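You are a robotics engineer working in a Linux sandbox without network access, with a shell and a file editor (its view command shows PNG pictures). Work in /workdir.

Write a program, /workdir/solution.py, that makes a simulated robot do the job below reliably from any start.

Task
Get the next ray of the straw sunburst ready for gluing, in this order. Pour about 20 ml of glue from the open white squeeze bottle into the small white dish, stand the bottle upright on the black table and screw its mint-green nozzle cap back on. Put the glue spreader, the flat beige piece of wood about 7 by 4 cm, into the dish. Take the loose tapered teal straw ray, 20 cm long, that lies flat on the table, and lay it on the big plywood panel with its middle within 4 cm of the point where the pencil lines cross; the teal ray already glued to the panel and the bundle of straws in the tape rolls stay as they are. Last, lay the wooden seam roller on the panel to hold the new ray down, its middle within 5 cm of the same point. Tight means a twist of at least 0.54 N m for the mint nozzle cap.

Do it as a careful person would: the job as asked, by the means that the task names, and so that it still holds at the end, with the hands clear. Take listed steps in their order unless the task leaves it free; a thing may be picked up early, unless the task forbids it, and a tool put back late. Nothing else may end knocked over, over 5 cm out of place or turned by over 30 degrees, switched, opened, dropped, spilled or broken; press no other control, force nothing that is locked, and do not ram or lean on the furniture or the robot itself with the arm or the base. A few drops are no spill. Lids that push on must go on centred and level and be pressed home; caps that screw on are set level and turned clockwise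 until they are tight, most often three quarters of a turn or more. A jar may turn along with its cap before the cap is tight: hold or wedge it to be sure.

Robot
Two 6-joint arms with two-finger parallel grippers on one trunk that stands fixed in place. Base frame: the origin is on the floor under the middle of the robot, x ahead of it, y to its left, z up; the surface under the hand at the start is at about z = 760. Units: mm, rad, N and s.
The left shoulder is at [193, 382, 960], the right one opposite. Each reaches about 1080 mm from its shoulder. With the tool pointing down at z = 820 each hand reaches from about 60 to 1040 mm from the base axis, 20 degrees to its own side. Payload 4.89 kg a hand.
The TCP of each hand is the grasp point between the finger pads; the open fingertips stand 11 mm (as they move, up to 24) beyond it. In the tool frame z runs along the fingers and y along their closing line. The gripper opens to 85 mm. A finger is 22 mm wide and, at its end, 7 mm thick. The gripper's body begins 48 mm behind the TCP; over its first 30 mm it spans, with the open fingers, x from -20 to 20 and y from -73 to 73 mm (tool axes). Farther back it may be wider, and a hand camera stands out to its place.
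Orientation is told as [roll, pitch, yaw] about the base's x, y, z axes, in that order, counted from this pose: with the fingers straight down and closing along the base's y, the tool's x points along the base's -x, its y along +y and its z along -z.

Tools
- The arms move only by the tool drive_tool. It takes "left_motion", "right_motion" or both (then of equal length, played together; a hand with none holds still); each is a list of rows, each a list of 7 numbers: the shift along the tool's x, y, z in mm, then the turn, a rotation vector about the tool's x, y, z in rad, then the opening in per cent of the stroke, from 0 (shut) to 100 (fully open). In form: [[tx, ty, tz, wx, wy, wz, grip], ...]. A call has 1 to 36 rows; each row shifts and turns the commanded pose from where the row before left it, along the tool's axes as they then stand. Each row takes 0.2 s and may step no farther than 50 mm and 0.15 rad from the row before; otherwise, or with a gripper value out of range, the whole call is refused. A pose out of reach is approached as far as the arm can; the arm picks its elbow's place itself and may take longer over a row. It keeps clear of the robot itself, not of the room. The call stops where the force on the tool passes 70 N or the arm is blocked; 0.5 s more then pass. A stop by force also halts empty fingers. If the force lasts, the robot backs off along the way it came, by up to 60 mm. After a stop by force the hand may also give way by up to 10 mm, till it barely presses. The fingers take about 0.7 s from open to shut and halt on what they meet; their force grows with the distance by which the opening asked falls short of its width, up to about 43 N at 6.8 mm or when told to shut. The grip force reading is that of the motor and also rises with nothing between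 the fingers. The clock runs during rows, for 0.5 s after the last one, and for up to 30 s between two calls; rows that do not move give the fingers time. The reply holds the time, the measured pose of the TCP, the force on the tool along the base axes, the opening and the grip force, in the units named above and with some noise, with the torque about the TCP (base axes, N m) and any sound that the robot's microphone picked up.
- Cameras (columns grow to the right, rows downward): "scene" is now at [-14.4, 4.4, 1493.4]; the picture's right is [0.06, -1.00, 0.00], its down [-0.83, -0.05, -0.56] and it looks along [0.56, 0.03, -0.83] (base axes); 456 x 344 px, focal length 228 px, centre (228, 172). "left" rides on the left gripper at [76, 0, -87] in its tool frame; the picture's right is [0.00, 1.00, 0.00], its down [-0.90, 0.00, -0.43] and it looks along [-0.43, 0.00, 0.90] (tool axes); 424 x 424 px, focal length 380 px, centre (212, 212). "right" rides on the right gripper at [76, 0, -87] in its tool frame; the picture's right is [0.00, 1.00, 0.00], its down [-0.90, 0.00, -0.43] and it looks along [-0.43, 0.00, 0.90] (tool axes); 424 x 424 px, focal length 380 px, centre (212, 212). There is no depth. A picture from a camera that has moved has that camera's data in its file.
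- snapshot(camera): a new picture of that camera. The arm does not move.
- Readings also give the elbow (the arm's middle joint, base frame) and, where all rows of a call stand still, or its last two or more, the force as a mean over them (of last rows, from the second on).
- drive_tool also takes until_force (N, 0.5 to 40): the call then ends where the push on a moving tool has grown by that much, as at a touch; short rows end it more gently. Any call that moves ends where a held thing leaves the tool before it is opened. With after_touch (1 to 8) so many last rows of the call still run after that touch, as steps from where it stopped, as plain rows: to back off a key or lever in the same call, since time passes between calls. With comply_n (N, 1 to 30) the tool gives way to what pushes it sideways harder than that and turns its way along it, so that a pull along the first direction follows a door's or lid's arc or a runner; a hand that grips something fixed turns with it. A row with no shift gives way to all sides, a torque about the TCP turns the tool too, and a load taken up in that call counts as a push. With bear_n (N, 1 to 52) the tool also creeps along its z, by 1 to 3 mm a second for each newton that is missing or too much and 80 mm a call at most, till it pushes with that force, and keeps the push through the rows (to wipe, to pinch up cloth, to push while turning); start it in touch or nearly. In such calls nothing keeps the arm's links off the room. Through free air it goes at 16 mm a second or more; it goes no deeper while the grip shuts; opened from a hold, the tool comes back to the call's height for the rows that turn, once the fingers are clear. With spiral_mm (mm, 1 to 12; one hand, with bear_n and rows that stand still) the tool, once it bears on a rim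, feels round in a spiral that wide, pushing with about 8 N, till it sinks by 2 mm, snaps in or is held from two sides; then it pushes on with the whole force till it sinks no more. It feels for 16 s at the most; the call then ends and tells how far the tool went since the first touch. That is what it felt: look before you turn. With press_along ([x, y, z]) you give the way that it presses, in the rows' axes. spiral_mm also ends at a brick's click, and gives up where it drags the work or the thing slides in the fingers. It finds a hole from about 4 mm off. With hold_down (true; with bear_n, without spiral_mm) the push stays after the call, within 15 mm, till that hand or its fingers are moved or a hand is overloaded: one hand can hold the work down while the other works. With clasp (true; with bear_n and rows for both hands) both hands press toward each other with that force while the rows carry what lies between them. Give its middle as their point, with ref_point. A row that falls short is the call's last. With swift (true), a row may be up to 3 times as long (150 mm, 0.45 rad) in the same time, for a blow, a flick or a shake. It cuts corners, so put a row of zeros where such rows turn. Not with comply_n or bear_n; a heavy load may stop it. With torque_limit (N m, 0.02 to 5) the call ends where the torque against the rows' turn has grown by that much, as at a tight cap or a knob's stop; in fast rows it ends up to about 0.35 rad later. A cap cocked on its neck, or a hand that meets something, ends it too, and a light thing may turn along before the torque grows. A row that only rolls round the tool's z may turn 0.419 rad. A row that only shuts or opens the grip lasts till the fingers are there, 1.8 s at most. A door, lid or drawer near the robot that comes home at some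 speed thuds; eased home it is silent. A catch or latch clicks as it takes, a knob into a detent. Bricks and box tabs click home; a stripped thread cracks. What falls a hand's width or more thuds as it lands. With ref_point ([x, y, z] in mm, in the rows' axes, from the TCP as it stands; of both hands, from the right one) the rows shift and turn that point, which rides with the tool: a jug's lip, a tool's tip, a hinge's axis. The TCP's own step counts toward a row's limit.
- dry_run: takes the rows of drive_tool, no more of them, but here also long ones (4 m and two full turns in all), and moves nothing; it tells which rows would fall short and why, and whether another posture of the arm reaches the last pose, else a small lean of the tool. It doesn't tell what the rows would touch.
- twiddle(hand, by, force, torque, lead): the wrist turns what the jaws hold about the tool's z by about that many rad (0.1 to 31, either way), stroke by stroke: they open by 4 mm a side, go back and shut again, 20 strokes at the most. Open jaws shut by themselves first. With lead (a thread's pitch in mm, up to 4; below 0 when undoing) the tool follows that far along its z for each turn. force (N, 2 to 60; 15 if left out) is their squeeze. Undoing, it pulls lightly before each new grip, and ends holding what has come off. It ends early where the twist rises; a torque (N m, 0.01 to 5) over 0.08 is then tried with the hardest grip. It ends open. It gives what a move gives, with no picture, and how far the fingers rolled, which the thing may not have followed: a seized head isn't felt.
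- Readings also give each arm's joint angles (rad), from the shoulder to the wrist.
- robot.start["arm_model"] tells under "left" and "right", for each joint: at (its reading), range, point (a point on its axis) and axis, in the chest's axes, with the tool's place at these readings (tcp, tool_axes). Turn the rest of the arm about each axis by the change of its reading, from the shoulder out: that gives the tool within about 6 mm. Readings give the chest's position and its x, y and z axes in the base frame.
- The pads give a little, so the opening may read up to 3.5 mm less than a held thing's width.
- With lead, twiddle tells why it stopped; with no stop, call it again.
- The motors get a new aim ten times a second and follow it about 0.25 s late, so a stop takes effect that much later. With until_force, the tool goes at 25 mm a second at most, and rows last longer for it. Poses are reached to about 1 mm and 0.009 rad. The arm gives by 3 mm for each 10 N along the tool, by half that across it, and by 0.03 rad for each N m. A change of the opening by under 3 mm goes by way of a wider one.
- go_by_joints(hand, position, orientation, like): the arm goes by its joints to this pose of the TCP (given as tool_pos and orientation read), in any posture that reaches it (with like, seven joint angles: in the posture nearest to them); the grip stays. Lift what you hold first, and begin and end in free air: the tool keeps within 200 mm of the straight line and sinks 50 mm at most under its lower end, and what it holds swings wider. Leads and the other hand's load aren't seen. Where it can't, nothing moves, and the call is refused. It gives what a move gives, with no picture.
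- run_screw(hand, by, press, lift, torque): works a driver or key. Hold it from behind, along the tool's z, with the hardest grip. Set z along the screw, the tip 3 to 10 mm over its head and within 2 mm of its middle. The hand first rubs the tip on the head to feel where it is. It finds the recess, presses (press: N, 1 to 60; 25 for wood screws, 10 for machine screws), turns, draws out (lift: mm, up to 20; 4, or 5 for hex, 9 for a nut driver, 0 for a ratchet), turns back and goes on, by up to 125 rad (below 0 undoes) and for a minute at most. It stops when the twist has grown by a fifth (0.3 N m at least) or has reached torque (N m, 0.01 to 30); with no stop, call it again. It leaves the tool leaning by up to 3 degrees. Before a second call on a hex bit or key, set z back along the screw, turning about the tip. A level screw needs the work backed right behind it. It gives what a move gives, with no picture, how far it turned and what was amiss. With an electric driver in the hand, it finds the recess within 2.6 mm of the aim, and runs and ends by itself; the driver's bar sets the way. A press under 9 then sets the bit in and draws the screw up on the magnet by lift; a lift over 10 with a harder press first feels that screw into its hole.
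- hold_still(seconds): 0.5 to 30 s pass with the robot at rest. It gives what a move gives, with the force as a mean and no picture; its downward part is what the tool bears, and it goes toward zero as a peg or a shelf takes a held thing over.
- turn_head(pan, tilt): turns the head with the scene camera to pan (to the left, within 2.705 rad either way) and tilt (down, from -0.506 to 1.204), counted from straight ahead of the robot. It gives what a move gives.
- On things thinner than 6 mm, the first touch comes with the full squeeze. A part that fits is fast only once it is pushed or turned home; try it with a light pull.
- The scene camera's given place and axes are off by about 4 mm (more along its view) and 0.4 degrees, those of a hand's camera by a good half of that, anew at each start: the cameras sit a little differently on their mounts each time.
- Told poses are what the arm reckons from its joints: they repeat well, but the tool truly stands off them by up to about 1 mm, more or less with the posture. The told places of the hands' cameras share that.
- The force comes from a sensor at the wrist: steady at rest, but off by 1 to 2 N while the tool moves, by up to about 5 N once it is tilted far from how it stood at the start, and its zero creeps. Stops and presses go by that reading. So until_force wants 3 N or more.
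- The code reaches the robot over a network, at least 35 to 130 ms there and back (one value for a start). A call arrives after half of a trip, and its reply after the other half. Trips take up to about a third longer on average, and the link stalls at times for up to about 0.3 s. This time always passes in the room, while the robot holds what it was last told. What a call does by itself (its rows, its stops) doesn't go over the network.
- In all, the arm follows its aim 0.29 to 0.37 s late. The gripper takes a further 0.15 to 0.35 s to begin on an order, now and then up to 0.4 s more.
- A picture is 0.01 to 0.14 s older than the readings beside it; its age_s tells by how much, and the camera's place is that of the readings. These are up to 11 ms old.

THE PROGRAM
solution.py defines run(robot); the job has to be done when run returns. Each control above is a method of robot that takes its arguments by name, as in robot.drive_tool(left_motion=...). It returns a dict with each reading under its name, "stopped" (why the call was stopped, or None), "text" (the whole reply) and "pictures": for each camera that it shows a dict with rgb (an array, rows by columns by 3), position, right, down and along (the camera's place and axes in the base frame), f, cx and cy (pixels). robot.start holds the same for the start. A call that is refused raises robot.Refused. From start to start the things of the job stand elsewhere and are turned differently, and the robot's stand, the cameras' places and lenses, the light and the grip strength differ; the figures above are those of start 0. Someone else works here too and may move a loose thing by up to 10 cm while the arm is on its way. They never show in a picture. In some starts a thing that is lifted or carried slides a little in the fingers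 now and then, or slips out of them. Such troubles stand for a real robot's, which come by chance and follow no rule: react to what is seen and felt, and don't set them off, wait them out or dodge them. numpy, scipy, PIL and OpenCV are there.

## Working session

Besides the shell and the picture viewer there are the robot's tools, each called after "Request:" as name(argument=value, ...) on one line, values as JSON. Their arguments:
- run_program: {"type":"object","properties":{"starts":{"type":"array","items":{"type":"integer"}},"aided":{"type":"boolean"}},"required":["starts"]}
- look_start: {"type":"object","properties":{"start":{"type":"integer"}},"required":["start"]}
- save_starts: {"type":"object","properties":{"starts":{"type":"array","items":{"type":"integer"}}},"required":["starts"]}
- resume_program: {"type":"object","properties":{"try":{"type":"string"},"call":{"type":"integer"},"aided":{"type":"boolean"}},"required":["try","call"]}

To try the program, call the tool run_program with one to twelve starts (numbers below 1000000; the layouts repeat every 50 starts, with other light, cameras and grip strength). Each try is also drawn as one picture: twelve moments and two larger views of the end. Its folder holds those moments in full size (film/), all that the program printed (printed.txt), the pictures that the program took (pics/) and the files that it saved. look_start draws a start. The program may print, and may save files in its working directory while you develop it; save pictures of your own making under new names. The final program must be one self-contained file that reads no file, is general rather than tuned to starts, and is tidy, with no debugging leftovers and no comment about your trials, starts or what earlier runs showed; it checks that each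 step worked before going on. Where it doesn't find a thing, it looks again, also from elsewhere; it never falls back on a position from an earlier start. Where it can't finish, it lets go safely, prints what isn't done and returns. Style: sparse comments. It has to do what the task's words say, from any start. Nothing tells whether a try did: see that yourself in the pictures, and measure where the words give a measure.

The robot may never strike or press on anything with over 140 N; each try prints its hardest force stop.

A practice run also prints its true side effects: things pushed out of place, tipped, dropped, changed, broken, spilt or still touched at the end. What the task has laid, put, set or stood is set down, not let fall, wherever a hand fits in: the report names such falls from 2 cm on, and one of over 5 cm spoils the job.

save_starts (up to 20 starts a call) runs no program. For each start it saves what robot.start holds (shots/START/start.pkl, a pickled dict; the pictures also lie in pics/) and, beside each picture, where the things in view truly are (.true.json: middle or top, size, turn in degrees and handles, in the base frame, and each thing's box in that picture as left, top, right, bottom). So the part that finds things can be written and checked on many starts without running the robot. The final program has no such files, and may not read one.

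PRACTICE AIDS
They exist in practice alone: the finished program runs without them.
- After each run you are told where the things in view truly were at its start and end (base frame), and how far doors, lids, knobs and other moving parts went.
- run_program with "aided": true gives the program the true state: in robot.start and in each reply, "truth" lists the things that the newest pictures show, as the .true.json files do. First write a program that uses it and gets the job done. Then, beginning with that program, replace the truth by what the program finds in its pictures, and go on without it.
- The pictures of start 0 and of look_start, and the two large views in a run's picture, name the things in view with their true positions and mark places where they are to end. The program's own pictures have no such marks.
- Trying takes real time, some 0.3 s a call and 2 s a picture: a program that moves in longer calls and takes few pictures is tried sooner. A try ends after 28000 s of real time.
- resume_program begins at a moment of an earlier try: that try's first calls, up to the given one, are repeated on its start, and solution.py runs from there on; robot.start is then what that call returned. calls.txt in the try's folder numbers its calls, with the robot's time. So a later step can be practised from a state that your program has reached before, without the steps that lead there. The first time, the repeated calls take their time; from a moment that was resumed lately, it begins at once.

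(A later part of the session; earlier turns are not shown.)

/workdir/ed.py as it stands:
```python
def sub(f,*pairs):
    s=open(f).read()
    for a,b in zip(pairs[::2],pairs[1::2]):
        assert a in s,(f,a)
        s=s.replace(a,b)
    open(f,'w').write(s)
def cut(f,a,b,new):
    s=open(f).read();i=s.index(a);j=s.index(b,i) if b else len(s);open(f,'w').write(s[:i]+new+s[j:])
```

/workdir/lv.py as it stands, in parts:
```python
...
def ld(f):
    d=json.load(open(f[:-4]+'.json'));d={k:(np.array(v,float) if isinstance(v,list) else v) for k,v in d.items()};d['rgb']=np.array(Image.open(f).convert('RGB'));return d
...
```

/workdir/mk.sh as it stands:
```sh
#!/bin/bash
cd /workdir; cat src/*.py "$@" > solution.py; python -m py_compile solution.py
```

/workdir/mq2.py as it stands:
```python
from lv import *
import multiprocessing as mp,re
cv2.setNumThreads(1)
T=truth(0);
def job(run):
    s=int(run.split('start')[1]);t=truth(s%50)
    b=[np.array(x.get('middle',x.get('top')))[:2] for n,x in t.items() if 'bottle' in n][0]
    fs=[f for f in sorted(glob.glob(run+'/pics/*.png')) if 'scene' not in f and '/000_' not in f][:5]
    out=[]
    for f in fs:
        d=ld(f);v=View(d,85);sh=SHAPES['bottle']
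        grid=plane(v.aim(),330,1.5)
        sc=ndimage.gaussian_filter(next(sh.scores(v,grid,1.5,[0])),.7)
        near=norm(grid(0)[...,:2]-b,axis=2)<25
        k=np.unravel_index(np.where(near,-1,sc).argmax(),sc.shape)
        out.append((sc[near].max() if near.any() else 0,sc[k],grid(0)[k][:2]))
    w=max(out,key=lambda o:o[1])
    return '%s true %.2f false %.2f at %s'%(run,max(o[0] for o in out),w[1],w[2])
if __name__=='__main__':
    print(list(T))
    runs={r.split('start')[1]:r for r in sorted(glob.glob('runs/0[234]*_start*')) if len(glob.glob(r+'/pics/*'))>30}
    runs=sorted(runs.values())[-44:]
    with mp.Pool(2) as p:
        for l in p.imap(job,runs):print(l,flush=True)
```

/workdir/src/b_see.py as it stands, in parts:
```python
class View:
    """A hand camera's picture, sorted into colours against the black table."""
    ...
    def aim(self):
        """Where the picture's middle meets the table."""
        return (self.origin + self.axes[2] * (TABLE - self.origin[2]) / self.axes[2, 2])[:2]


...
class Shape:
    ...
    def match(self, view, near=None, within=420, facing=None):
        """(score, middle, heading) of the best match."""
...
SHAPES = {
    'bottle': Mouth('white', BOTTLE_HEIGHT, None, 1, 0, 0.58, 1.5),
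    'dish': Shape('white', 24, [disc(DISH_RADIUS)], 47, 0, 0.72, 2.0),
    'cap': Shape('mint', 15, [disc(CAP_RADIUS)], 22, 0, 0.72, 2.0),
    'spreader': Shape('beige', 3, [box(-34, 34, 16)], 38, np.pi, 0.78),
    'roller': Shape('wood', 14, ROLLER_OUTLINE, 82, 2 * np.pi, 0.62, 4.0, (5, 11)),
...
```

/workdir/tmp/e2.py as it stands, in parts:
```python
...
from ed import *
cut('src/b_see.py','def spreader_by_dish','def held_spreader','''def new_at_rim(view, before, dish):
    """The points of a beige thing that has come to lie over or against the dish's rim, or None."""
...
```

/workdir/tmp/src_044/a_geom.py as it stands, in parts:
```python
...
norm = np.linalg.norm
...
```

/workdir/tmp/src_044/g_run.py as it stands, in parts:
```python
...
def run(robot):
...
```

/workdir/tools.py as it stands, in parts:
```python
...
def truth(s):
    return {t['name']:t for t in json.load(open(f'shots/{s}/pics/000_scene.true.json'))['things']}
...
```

```bash
cd /workdir; python3 -c "
from tools import *
print(truth(0)['white glue bottle']);print(truth(0)['cut teal ray'])"; ls shots | wc -l
```

```text
{'name': 'white glue bottle', 'centre': [491.0, 637.0, 833.0], 'size': [71.0, 71.0, 146.0], 'yaw': 23.0, 'tilt': 0, 'foot_top_z': [760.0, 906.0], 'box': [49, 136, 85, 170]}
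{'name': 'cut teal ray', 'centre': [600.0, -80.0, 760.0], 'corners': [[500.0, -80.0, 760.0], [700.0, -85.0, 760.0], [700.0, -84.0, 760.0], [500.0, -71.0, 760.0]], 'top_z': 760.0, 'own_corners': [[700.0, -84.0, 760.0], [500.0, -71.0, 760.0], [500.0, -80.0, 760.0], [700.0, -85.0, 760.0]], 'lies_open': 1.0, 'box': [256, 144, 258, 171]}
50
```

```bash
cd /workdir; python3 - <<'E'
from ed import *
sub('mq2.py',"x.get('middle',x.get('top'))","x['centre']")
sub('mq2.py',"""    w=max(out,key=lambda o:o[1])
    return '%s true %.2f false %.2f at %s'%(run,max(o[0] for o in out),w[1],w[2])""","""    w=max(out,key=lambda o:o[1])
    ray=np.array(t['cut teal ray']['centre'][:2])
    rs=[SHAPES['ray'].match(View(ld(f),85)) for f in fs] if int(run[5:8])>=40 else []
    tr=max([r[0] for r in rs if norm(r[1]-ray)<25],default=0);fa=max([(r[0],r[1].round().tolist()) for r in rs if norm(r[1]-ray)>=25],default=(0,0))
    return '%s true %.2f false %.2f at %s | ray %.2f false %.2f %s'%(run,max(o[0] for o in out),w[1],w[2],tr,*fa)""")
E
time timeout 280 python3 mq2.py
```

```text
['white glue bottle', 'white glue dish', 'black work table', 'veneer glue spreader', 'cut teal ray', 'pencilled plywood panel', 'wooden seam roller', 'veneer slip', 'press platen', 'seam roller wheel', 'small hammer']
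runs/030_start127 true 0.70 false 0.32 at [505.89 313.44] | ray 0.00 false 0.00 0
runs/030_start133 true 0.77 false 0.32 at [581.87 279.36] | ray 0.00 false 0.00 0
runs/030_start140 true 0.67 false 0.34 at [ 884.4  -143.94] | ray 0.00 false 0.00 0
runs/030_start147 true 0.75 false 0.31 at [781.39 -42.54] | ray 0.00 false 0.00 0
runs/030_start262 true 0.81 false 0.31 at [775.07 -42.23] | ray 0.00 false 0.00 0
runs/031_start103 true 0.66 false 0.35 at [541.5  184.68] | ray 0.00 false 0.00 0
runs/031_start116 true 0.79 false 0.39 at [733.81 799.24] | ray 0.00 false 0.00 0
runs/031_start129 true 0.78 false 0.32 at [421.96 279.5 ] | ray 0.00 false 0.00 0
runs/031_start142 true 0.77 false 0.33 at [505.76 315.39] | ray 0.00 false 0.00 0
runs/032_start109 true 0.80 false 0.32 at [541.36 222.17] | ray 0.00 false 0.00 0
runs/032_start120 true 0.78 false 0.30 at [506.72 318.38] | ray 0.00 false 0.00 0
runs/032_start126 true 0.80 false 0.32 at [ 658.62 1005.43] | ray 0.00 false 0.00 0
runs/032_start135 true 0.64 false 0.39 at [651.05 979.17] | ray 0.00 false 0.00 0
runs/036_start311 true 0.71 false 0.31 at [552.42 931.76] | ray 0.00 false 0.00 0
runs/036_start315 true 0.78 false 0.32 at [544.87 280.73] | ray 0.00 false 0.00 0
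runs/036_start317 true 0.80 false 0.32 at [500.11 614.09] | ray 0.00 false 0.00 0
runs/036_start318 true 0.81 false 0.33 at [541.41 315.82] | ray 0.00 false 0.00 0
runs/036_start323 true 0.77 false 0.31 at [668.88 357.16] | ray 0.00 false 0.00 0
runs/036_start330 true 0.72 false 0.29 at [508.23 189.5 ] | ray 0.00 false 0.00 0
runs/036_start332 true 0.64 false 0.32 at [ 885.86 -138.89] | ray 0.00 false 0.00 0
runs/038_start328 true 0.78 false 0.38 at [576.16 419.56] | ray 0.00 false 0.00 0
runs/038_start336 true 0.74 false 0.31 at [578.6  278.68] | ray 0.00 false 0.00 0
runs/038_start337 true 0.57 false 0.30 at [579.18 634.54] | ray 0.00 false 0.00 0
runs/038_start339 true 0.73 false 0.32 at [580.88 242.97] | ray 0.00 false 0.00 0
runs/040_start343 true 0.77 false 0.34 at [542.79 189.2 ] | ray 0.94 false 0.24 [866.0, 1024.0]
runs/040_start344 true 0.79 false 0.32 at [503.75 316.69] | ray 0.97 false 0.20 [992.0, 1005.0]
runs/040_start345 true 0.82 false 0.31 at [541.15 281.05] | ray 0.97 false 0.21 [949.0, 996.0]
runs/040_start349 true 0.74 false 0.33 at [ 547.4  1006.07] | ray 0.98 false 0.28 [787.0, 982.0]
runs/040_start378 true 0.83 false 0.32 at [569.74 635.87] | ray 0.97 false 0.20 [924.0, 1094.0]
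runs/042_start348 true 0.21 false 0.32 at [541.64 278.72] | ray 0.00 false 0.74 [868.0, 40.0]
runs/043_start0 true 0.78 false 0.32 at [804.36 568.94] | ray 0.90 false 0.89 [628.0, -84.0]
runs/043_start1 true 0.78 false 0.32 at [823.56 -41.99] | ray 0.98 false 0.24 [1048.0, 979.0]
runs/043_start3 true 0.63 false 0.33 at [543.16 245.28] | ray 0.96 false 0.26 [857.0, 987.0]
runs/043_start6 true 0.75 false 0.39 at [ 612.6  1108.22] | ray 0.97 false 0.25 [1046.0, 1077.0]
runs/044_start402 true 0.68 false 0.37 at [575.42 420.82] | ray 0.93 false 0.20 [930.0, 1097.0]
runs/044_start407 true 0.81 false 0.31 at [543.72 277.49] | ray 0.97 false 0.21 [820.0, 989.0]
runs/044_start410 true 0.69 false 0.31 at [782.89 -45.16] | ray 0.98 false 0.24 [799.0, 969.0]
runs/044_start412 true 0.84 false 0.32 at [507.75 316.79] | ray 0.97 false 0.25 [797.0, 974.0]
runs/044_start419 true 0.76 false 0.34 at [ 835.56 -136.46] | ray 0.94 false 0.27 [965.0, 862.0]
runs/044_start421 true 0.64 false 0.36 at [652.13 902.46] | ray 0.96 false 0.24 [862.0, 978.0]
runs/044_start426 true 0.75 false 0.29 at [ 881.11 -139.51] | ray 0.95 false 0.76 [617.0, -180.0]
runs/044_start429 true 0.80 false 0.33 at [503.38 281.85] | ray 0.98 false 0.28 [796.0, 928.0]
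runs/044_start435 true 0.70 false 0.32 at [615.76 569.63] | ray 0.97 false 0.22 [816.0, 1003.0]
runs/044_start446 true 0.81 false 0.34 at [538.77 279.91] | ray 0.97 false 0.21 [807.0, 960.0]
real	4m0.649s
user	7m19.139s
sys	0m34.088s
```

```bash
cd /workdir; python3 - <<'E'
from ed import *
sub('src/b_see.py',"None, 1, 0, 0.58, 1.5)","None, 1, 0, 0.53, 1.5)")
E
./mk.sh; cat > mq3.py <<'E'
from lv import *
import multiprocessing as mp
cv2.setNumThreads(1)
N={'dish':'white glue dish','spreader':'veneer glue spreader','roller':'wooden seam roller','ray':'cut teal ray'}
def warm(v):
    r,g,b=np.moveaxis(cv2.GaussianBlur(v.rgb,(0,0),.8),2,0);val=v.rgb.max(2)
    split=cv2.threshold(val[v.seen].astype(np.uint8),0,1,cv2.THRESH_OTSU)[0];m=v.seen&(val<=split)
    return np.median(((r+8)/(b+8))[m]),np.median(((r+8)/(g+8))[m]),np.percentile(val[m],60)
def job(run):
    s=int(run.split('start')[1]);t=truth(s%50)
    fs=[f for f in sorted(glob.glob(run+'/pics/*.png')) if 'scene' not in f and '/000_' not in f][:5]
    vs=[View(ld(f),85) for f in fs];o=''
    for n,tn in N.items():
        if tn not in t: o+=f' {n} -- ';continue
        xy=np.array(t[tn]['centre'][:2]);v=min(vs,key=lambda v:norm(v.aim()-xy))
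        o+=' %s %.2f'%(n,SHAPES[n].match(v,xy,15)[0])
    b=np.array(t['white glue bottle']['centre'][:2])
    c=max((SHAPES['cap'].match(v,b,200) for v in vs[2:]),key=lambda m:m[0]);o+=' cap %.2f'%c[0]
    return '%s R %.2f %.2f %3d L %.2f %.2f %3d %s'%(run[5:],*warm(vs[0]),*warm(vs[4]),o)
if __name__=='__main__':
    runs={r.split('start')[1]:r for r in sorted(glob.glob('runs/0[234]*_start*')) if len(glob.glob(r+'/pics/*'))>30 and r[5:8] not in('042','041','039','037')}
    runs=sorted(runs.values())[-56:]
    with mp.Pool(2) as p:
        for l in p.imap(job,runs):print(l,flush=True)
E
time timeout 200 python3 mq3.py
```

```text
027_start81 R 1.15 1.07  19 L 1.14 1.08  36  dish 0.95 spreader 0.98 roller 0.94 ray 0.92 cap 0.99
029_start212 R 1.33 1.20  29 L 1.20 1.12  47  dish 0.95 spreader 0.97 roller 0.86 ray 0.98 cap 0.58
029_start52 R 1.17 1.10  43 L 1.12 1.07  40  dish 0.80 spreader 0.98 roller 0.72 ray 0.94 cap 0.99
029_start60 R 0.68 0.86  27 L 0.80 0.93  50  dish 0.94 spreader 0.97 roller 0.92 ray 0.90 cap 0.97
029_start74 R 1.14 1.06  32 L 1.00 0.99  57  dish 0.96 spreader 0.64 roller 0.69 ray 0.97 cap 1.00
029_start84 R 1.26 1.18  23 L 1.23 1.14  43  dish 0.95 spreader 0.77 roller 0.94 ray 0.95 cap 0.99
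029_start88 R 1.24 1.20  30 L 1.07 1.06  60  dish 0.95 spreader 0.97 roller 0.67 ray 0.98 cap 1.00
029_start91 R 1.09 1.04  26 L 1.04 1.01  53  dish 0.96 spreader 0.98 roller 0.76 ray 0.92 cap 0.98
029_start96 R 1.12 1.05  29 L 0.99 0.98  60  dish 0.97 spreader 0.97 roller 0.94 ray 0.97 cap 0.98
030_start108 R 0.99 1.00  35 L 1.05 1.03  41  dish 0.95 spreader 0.98 roller 0.86 ray 0.97 cap 0.99
030_start110 R 1.23 1.16  26 L 1.11 1.07  37  dish 0.92 spreader 0.97 roller 0.89 ray 0.98 cap 0.95
030_start114 R 0.76 1.00  26 L 0.81 0.96  49  dish 0.95 spreader 0.97 roller 0.88 ray 0.96 cap 0.99
030_start127 R 1.16 1.18  24 L 1.12 1.11  44  dish 0.95 spreader 0.98 roller 0.81 ray 0.93 cap 0.96
030_start133 R 1.15 1.07  35 L 1.11 1.03  57  dish 0.94 spreader 0.98 roller 0.77 ray 0.96 cap 0.98
030_start140 R 1.16 1.10  31 L 1.11 1.05  63  dish 0.98 spreader 0.97 roller 0.69 ray 0.97 cap 0.98
030_start147 R 1.16 1.06  28 L 1.09 1.04  53  dish 0.93 spreader 0.98 roller 0.92 ray 0.97 cap 0.98
030_start262 R 1.29 1.04  17 L 1.24 1.07  43  dish 0.95 spreader 0.96 roller 0.89 ray 0.97 cap 0.48
031_start103 R 1.42 1.24  23 L 1.17 1.11  45  dish 0.96 spreader 0.97 roller 0.72 ray 0.95 cap 1.00
031_start116 R 1.77 1.32  24 L 1.41 1.19  51  dish 0.95 spreader 0.47 roller 0.74 ray 0.97 cap 0.98
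031_start129 R 0.99 1.00  17 L 0.97 1.00  36  dish 0.94 spreader 0.98 roller 0.89 ray 0.93 cap 0.99
031_start142 R 1.34 1.13  43 L 1.32 1.10  44  dish 0.95 spreader 0.97 roller 0.88 ray 0.98 cap 0.96
032_start109 R 1.23 1.08  38 L 1.15 1.05  51  dish 0.96 spreader 0.97 roller 0.77 ray 0.97 cap 0.99
032_start120 R 0.81 0.90  35 L 0.80 0.90  37  dish 0.94 spreader 0.97 roller 0.94 ray 0.97 cap 0.96
032_start126 R 1.35 1.20  44 L 1.28 1.15  49  dish 0.93 spreader 0.98 roller 0.64 ray 0.97 cap 0.99
032_start135 R 1.73 1.23  40 L 1.60 1.21  55  dish 0.76 spreader 0.96 roller 0.74 ray 0.98 cap 0.96
036_start311 R 1.98 1.29  31 L 1.47 1.17  47  dish 0.93 spreader 0.97 roller 0.83 ray 0.97 cap 0.98
036_start315 R 0.80 0.89  36 L 0.82 0.89  44  dish 0.94 spreader 0.98 roller 0.90 ray 0.96 cap 0.99
036_start317 R 1.10 1.13  36 L 1.06 1.10  43  dish 0.96 spreader 0.98 roller 0.89 ray 0.98 cap 0.95
036_start318 R 1.00 1.07  20 L 0.97 1.02  47  dish 0.94 spreader 0.96 roller 0.83 ray 0.95 cap 0.99
036_start323 R 0.92 1.09  35 L 0.93 1.02  56  dish 0.95 spreader 0.48 roller 0.77 ray 0.97 cap 0.99
036_start330 R 0.87 0.99  18 L 0.89 0.98  40  dish 0.97 spreader 0.97 roller 0.88 ray 0.98 cap 0.99
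036_start332 R 1.60 1.22  37 L 1.37 1.14  52  dish 0.92 spreader 0.97 roller 0.66 ray 0.97 cap 0.96
038_start328 R 1.02 1.02  35 L 0.99 1.00  44  dish 0.94 spreader 0.98 roller 0.78 ray 0.96 cap 0.94
038_start336 R 0.89 1.00  40 L 0.97 1.04  46  dish 0.96 spreader 0.97 roller 0.82 ray 0.91 cap 0.99
038_start337 R 1.15 1.12  40 L 1.01 1.03  43  dish 0.83 spreader 0.97 roller 0.84 ray 0.98 cap 0.95
038_start339 R 1.17 1.09  20 L 1.08 1.05  36  dish 0.92 spreader 0.97 roller 0.70 ray 0.97 cap 0.99
040_start343 R 1.10 1.11  22 L 0.96 1.00  50  dish 0.96 spreader 0.90 roller 0.70 ray 0.95 cap 1.00
040_start344 R 0.85 0.93  24 L 0.91 0.96  45  dish 0.96 spreader 0.98 roller 0.93 ray 0.97 cap 0.98
040_start345 R 1.08 1.04  18 L 1.13 1.06  44  dish 0.96 spreader 0.98 roller 0.86 ray 0.91 cap 0.99
040_start348 R 1.69 1.24  21 L 1.21 1.08  35  dish 0.90 spreader 0.97 roller 0.80 ray 0.98 cap 0.99
040_start349 R 1.38 1.05  25 L 1.35 1.09  47  dish 0.96 spreader 0.50 roller 0.83 ray 0.97 cap 0.98
040_start378 R 1.04 1.00  49 L 1.01 1.00  67  dish 0.96 spreader 0.98 roller 0.80 ray 0.97 cap 0.97
043_start0 R 1.29 1.14  52 L 1.36 1.17  49  dish 0.88 spreader 0.97 roller 0.77 ray 0.96 cap 0.98
043_start1 R 1.41 1.28  21 L 1.15 1.12  50  dish 0.98 spreader 0.97 roller 0.84 ray 0.98 cap 0.98
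043_start3 R 1.07 1.14  17 L 1.00 1.06  40  dish 0.97 spreader 0.98 roller 0.76 ray 0.96 cap 1.00
043_start6 R 1.35 1.16  42 L 1.40 1.21  50  dish 0.86 spreader 0.97 roller 0.80 ray 0.97 cap 0.96
044_start402 R 1.00 1.06  46 L 0.94 1.03  60  dish 0.84 spreader 0.98 roller 0.77 ray 0.86 cap 0.99
044_start407 R 1.24 1.19  41 L 1.15 1.10  48  dish 0.96 spreader 0.98 roller 0.79 ray 0.98 cap 0.99
044_start410 R 1.49 1.25  23 L 1.18 1.10  37  dish 0.95 spreader 0.97 roller 0.85 ray 0.98 cap 0.99
044_start412 R 1.10 1.05  28 L 1.14 1.08  39  dish 0.94 spreader 0.97 roller 0.90 ray 0.97 cap 0.52
044_start419 R 1.59 1.21  21 L 1.53 1.23  50  dish 0.87 spreader 0.40 roller 0.90 ray 0.97 cap 0.95
044_start421 R 1.38 1.11  37 L 1.36 1.14  61  dish 0.82 spreader 0.98 roller 0.65 ray 0.96 cap 0.95
044_start426 R 1.21 1.18  30 L 1.09 1.09  59  dish 0.97 spreader 0.98 roller 0.72 ray 0.94 cap 0.99
044_start429 R 0.96 0.96  30 L 1.02 1.01  45  dish 0.96 spreader 0.97 roller 0.87 ray 0.97 cap 0.99
044_start435 R 0.88 0.94  15 L 0.97 1.00  42  dish 0.90 spreader 0.98 roller 0.88 ray 0.97 cap 0.98
044_start446 R 2.00 1.37  28 L 1.32 1.11  49  dish 0.97 spreader 0.97 roller 0.94 ray 0.96 cap 0.99
real	0m40.948s
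user	1m19.314s
sys	0m1.022s
```

```bash
cd /workdir; ./mk.sh; mkdir -p tmp/src_045; cp src/*.py tmp/src_045/; awk 'length>120' solution.py | wc -l; python3 -m pyflakes solution.py 2>/dev/null
```

```text
0
```

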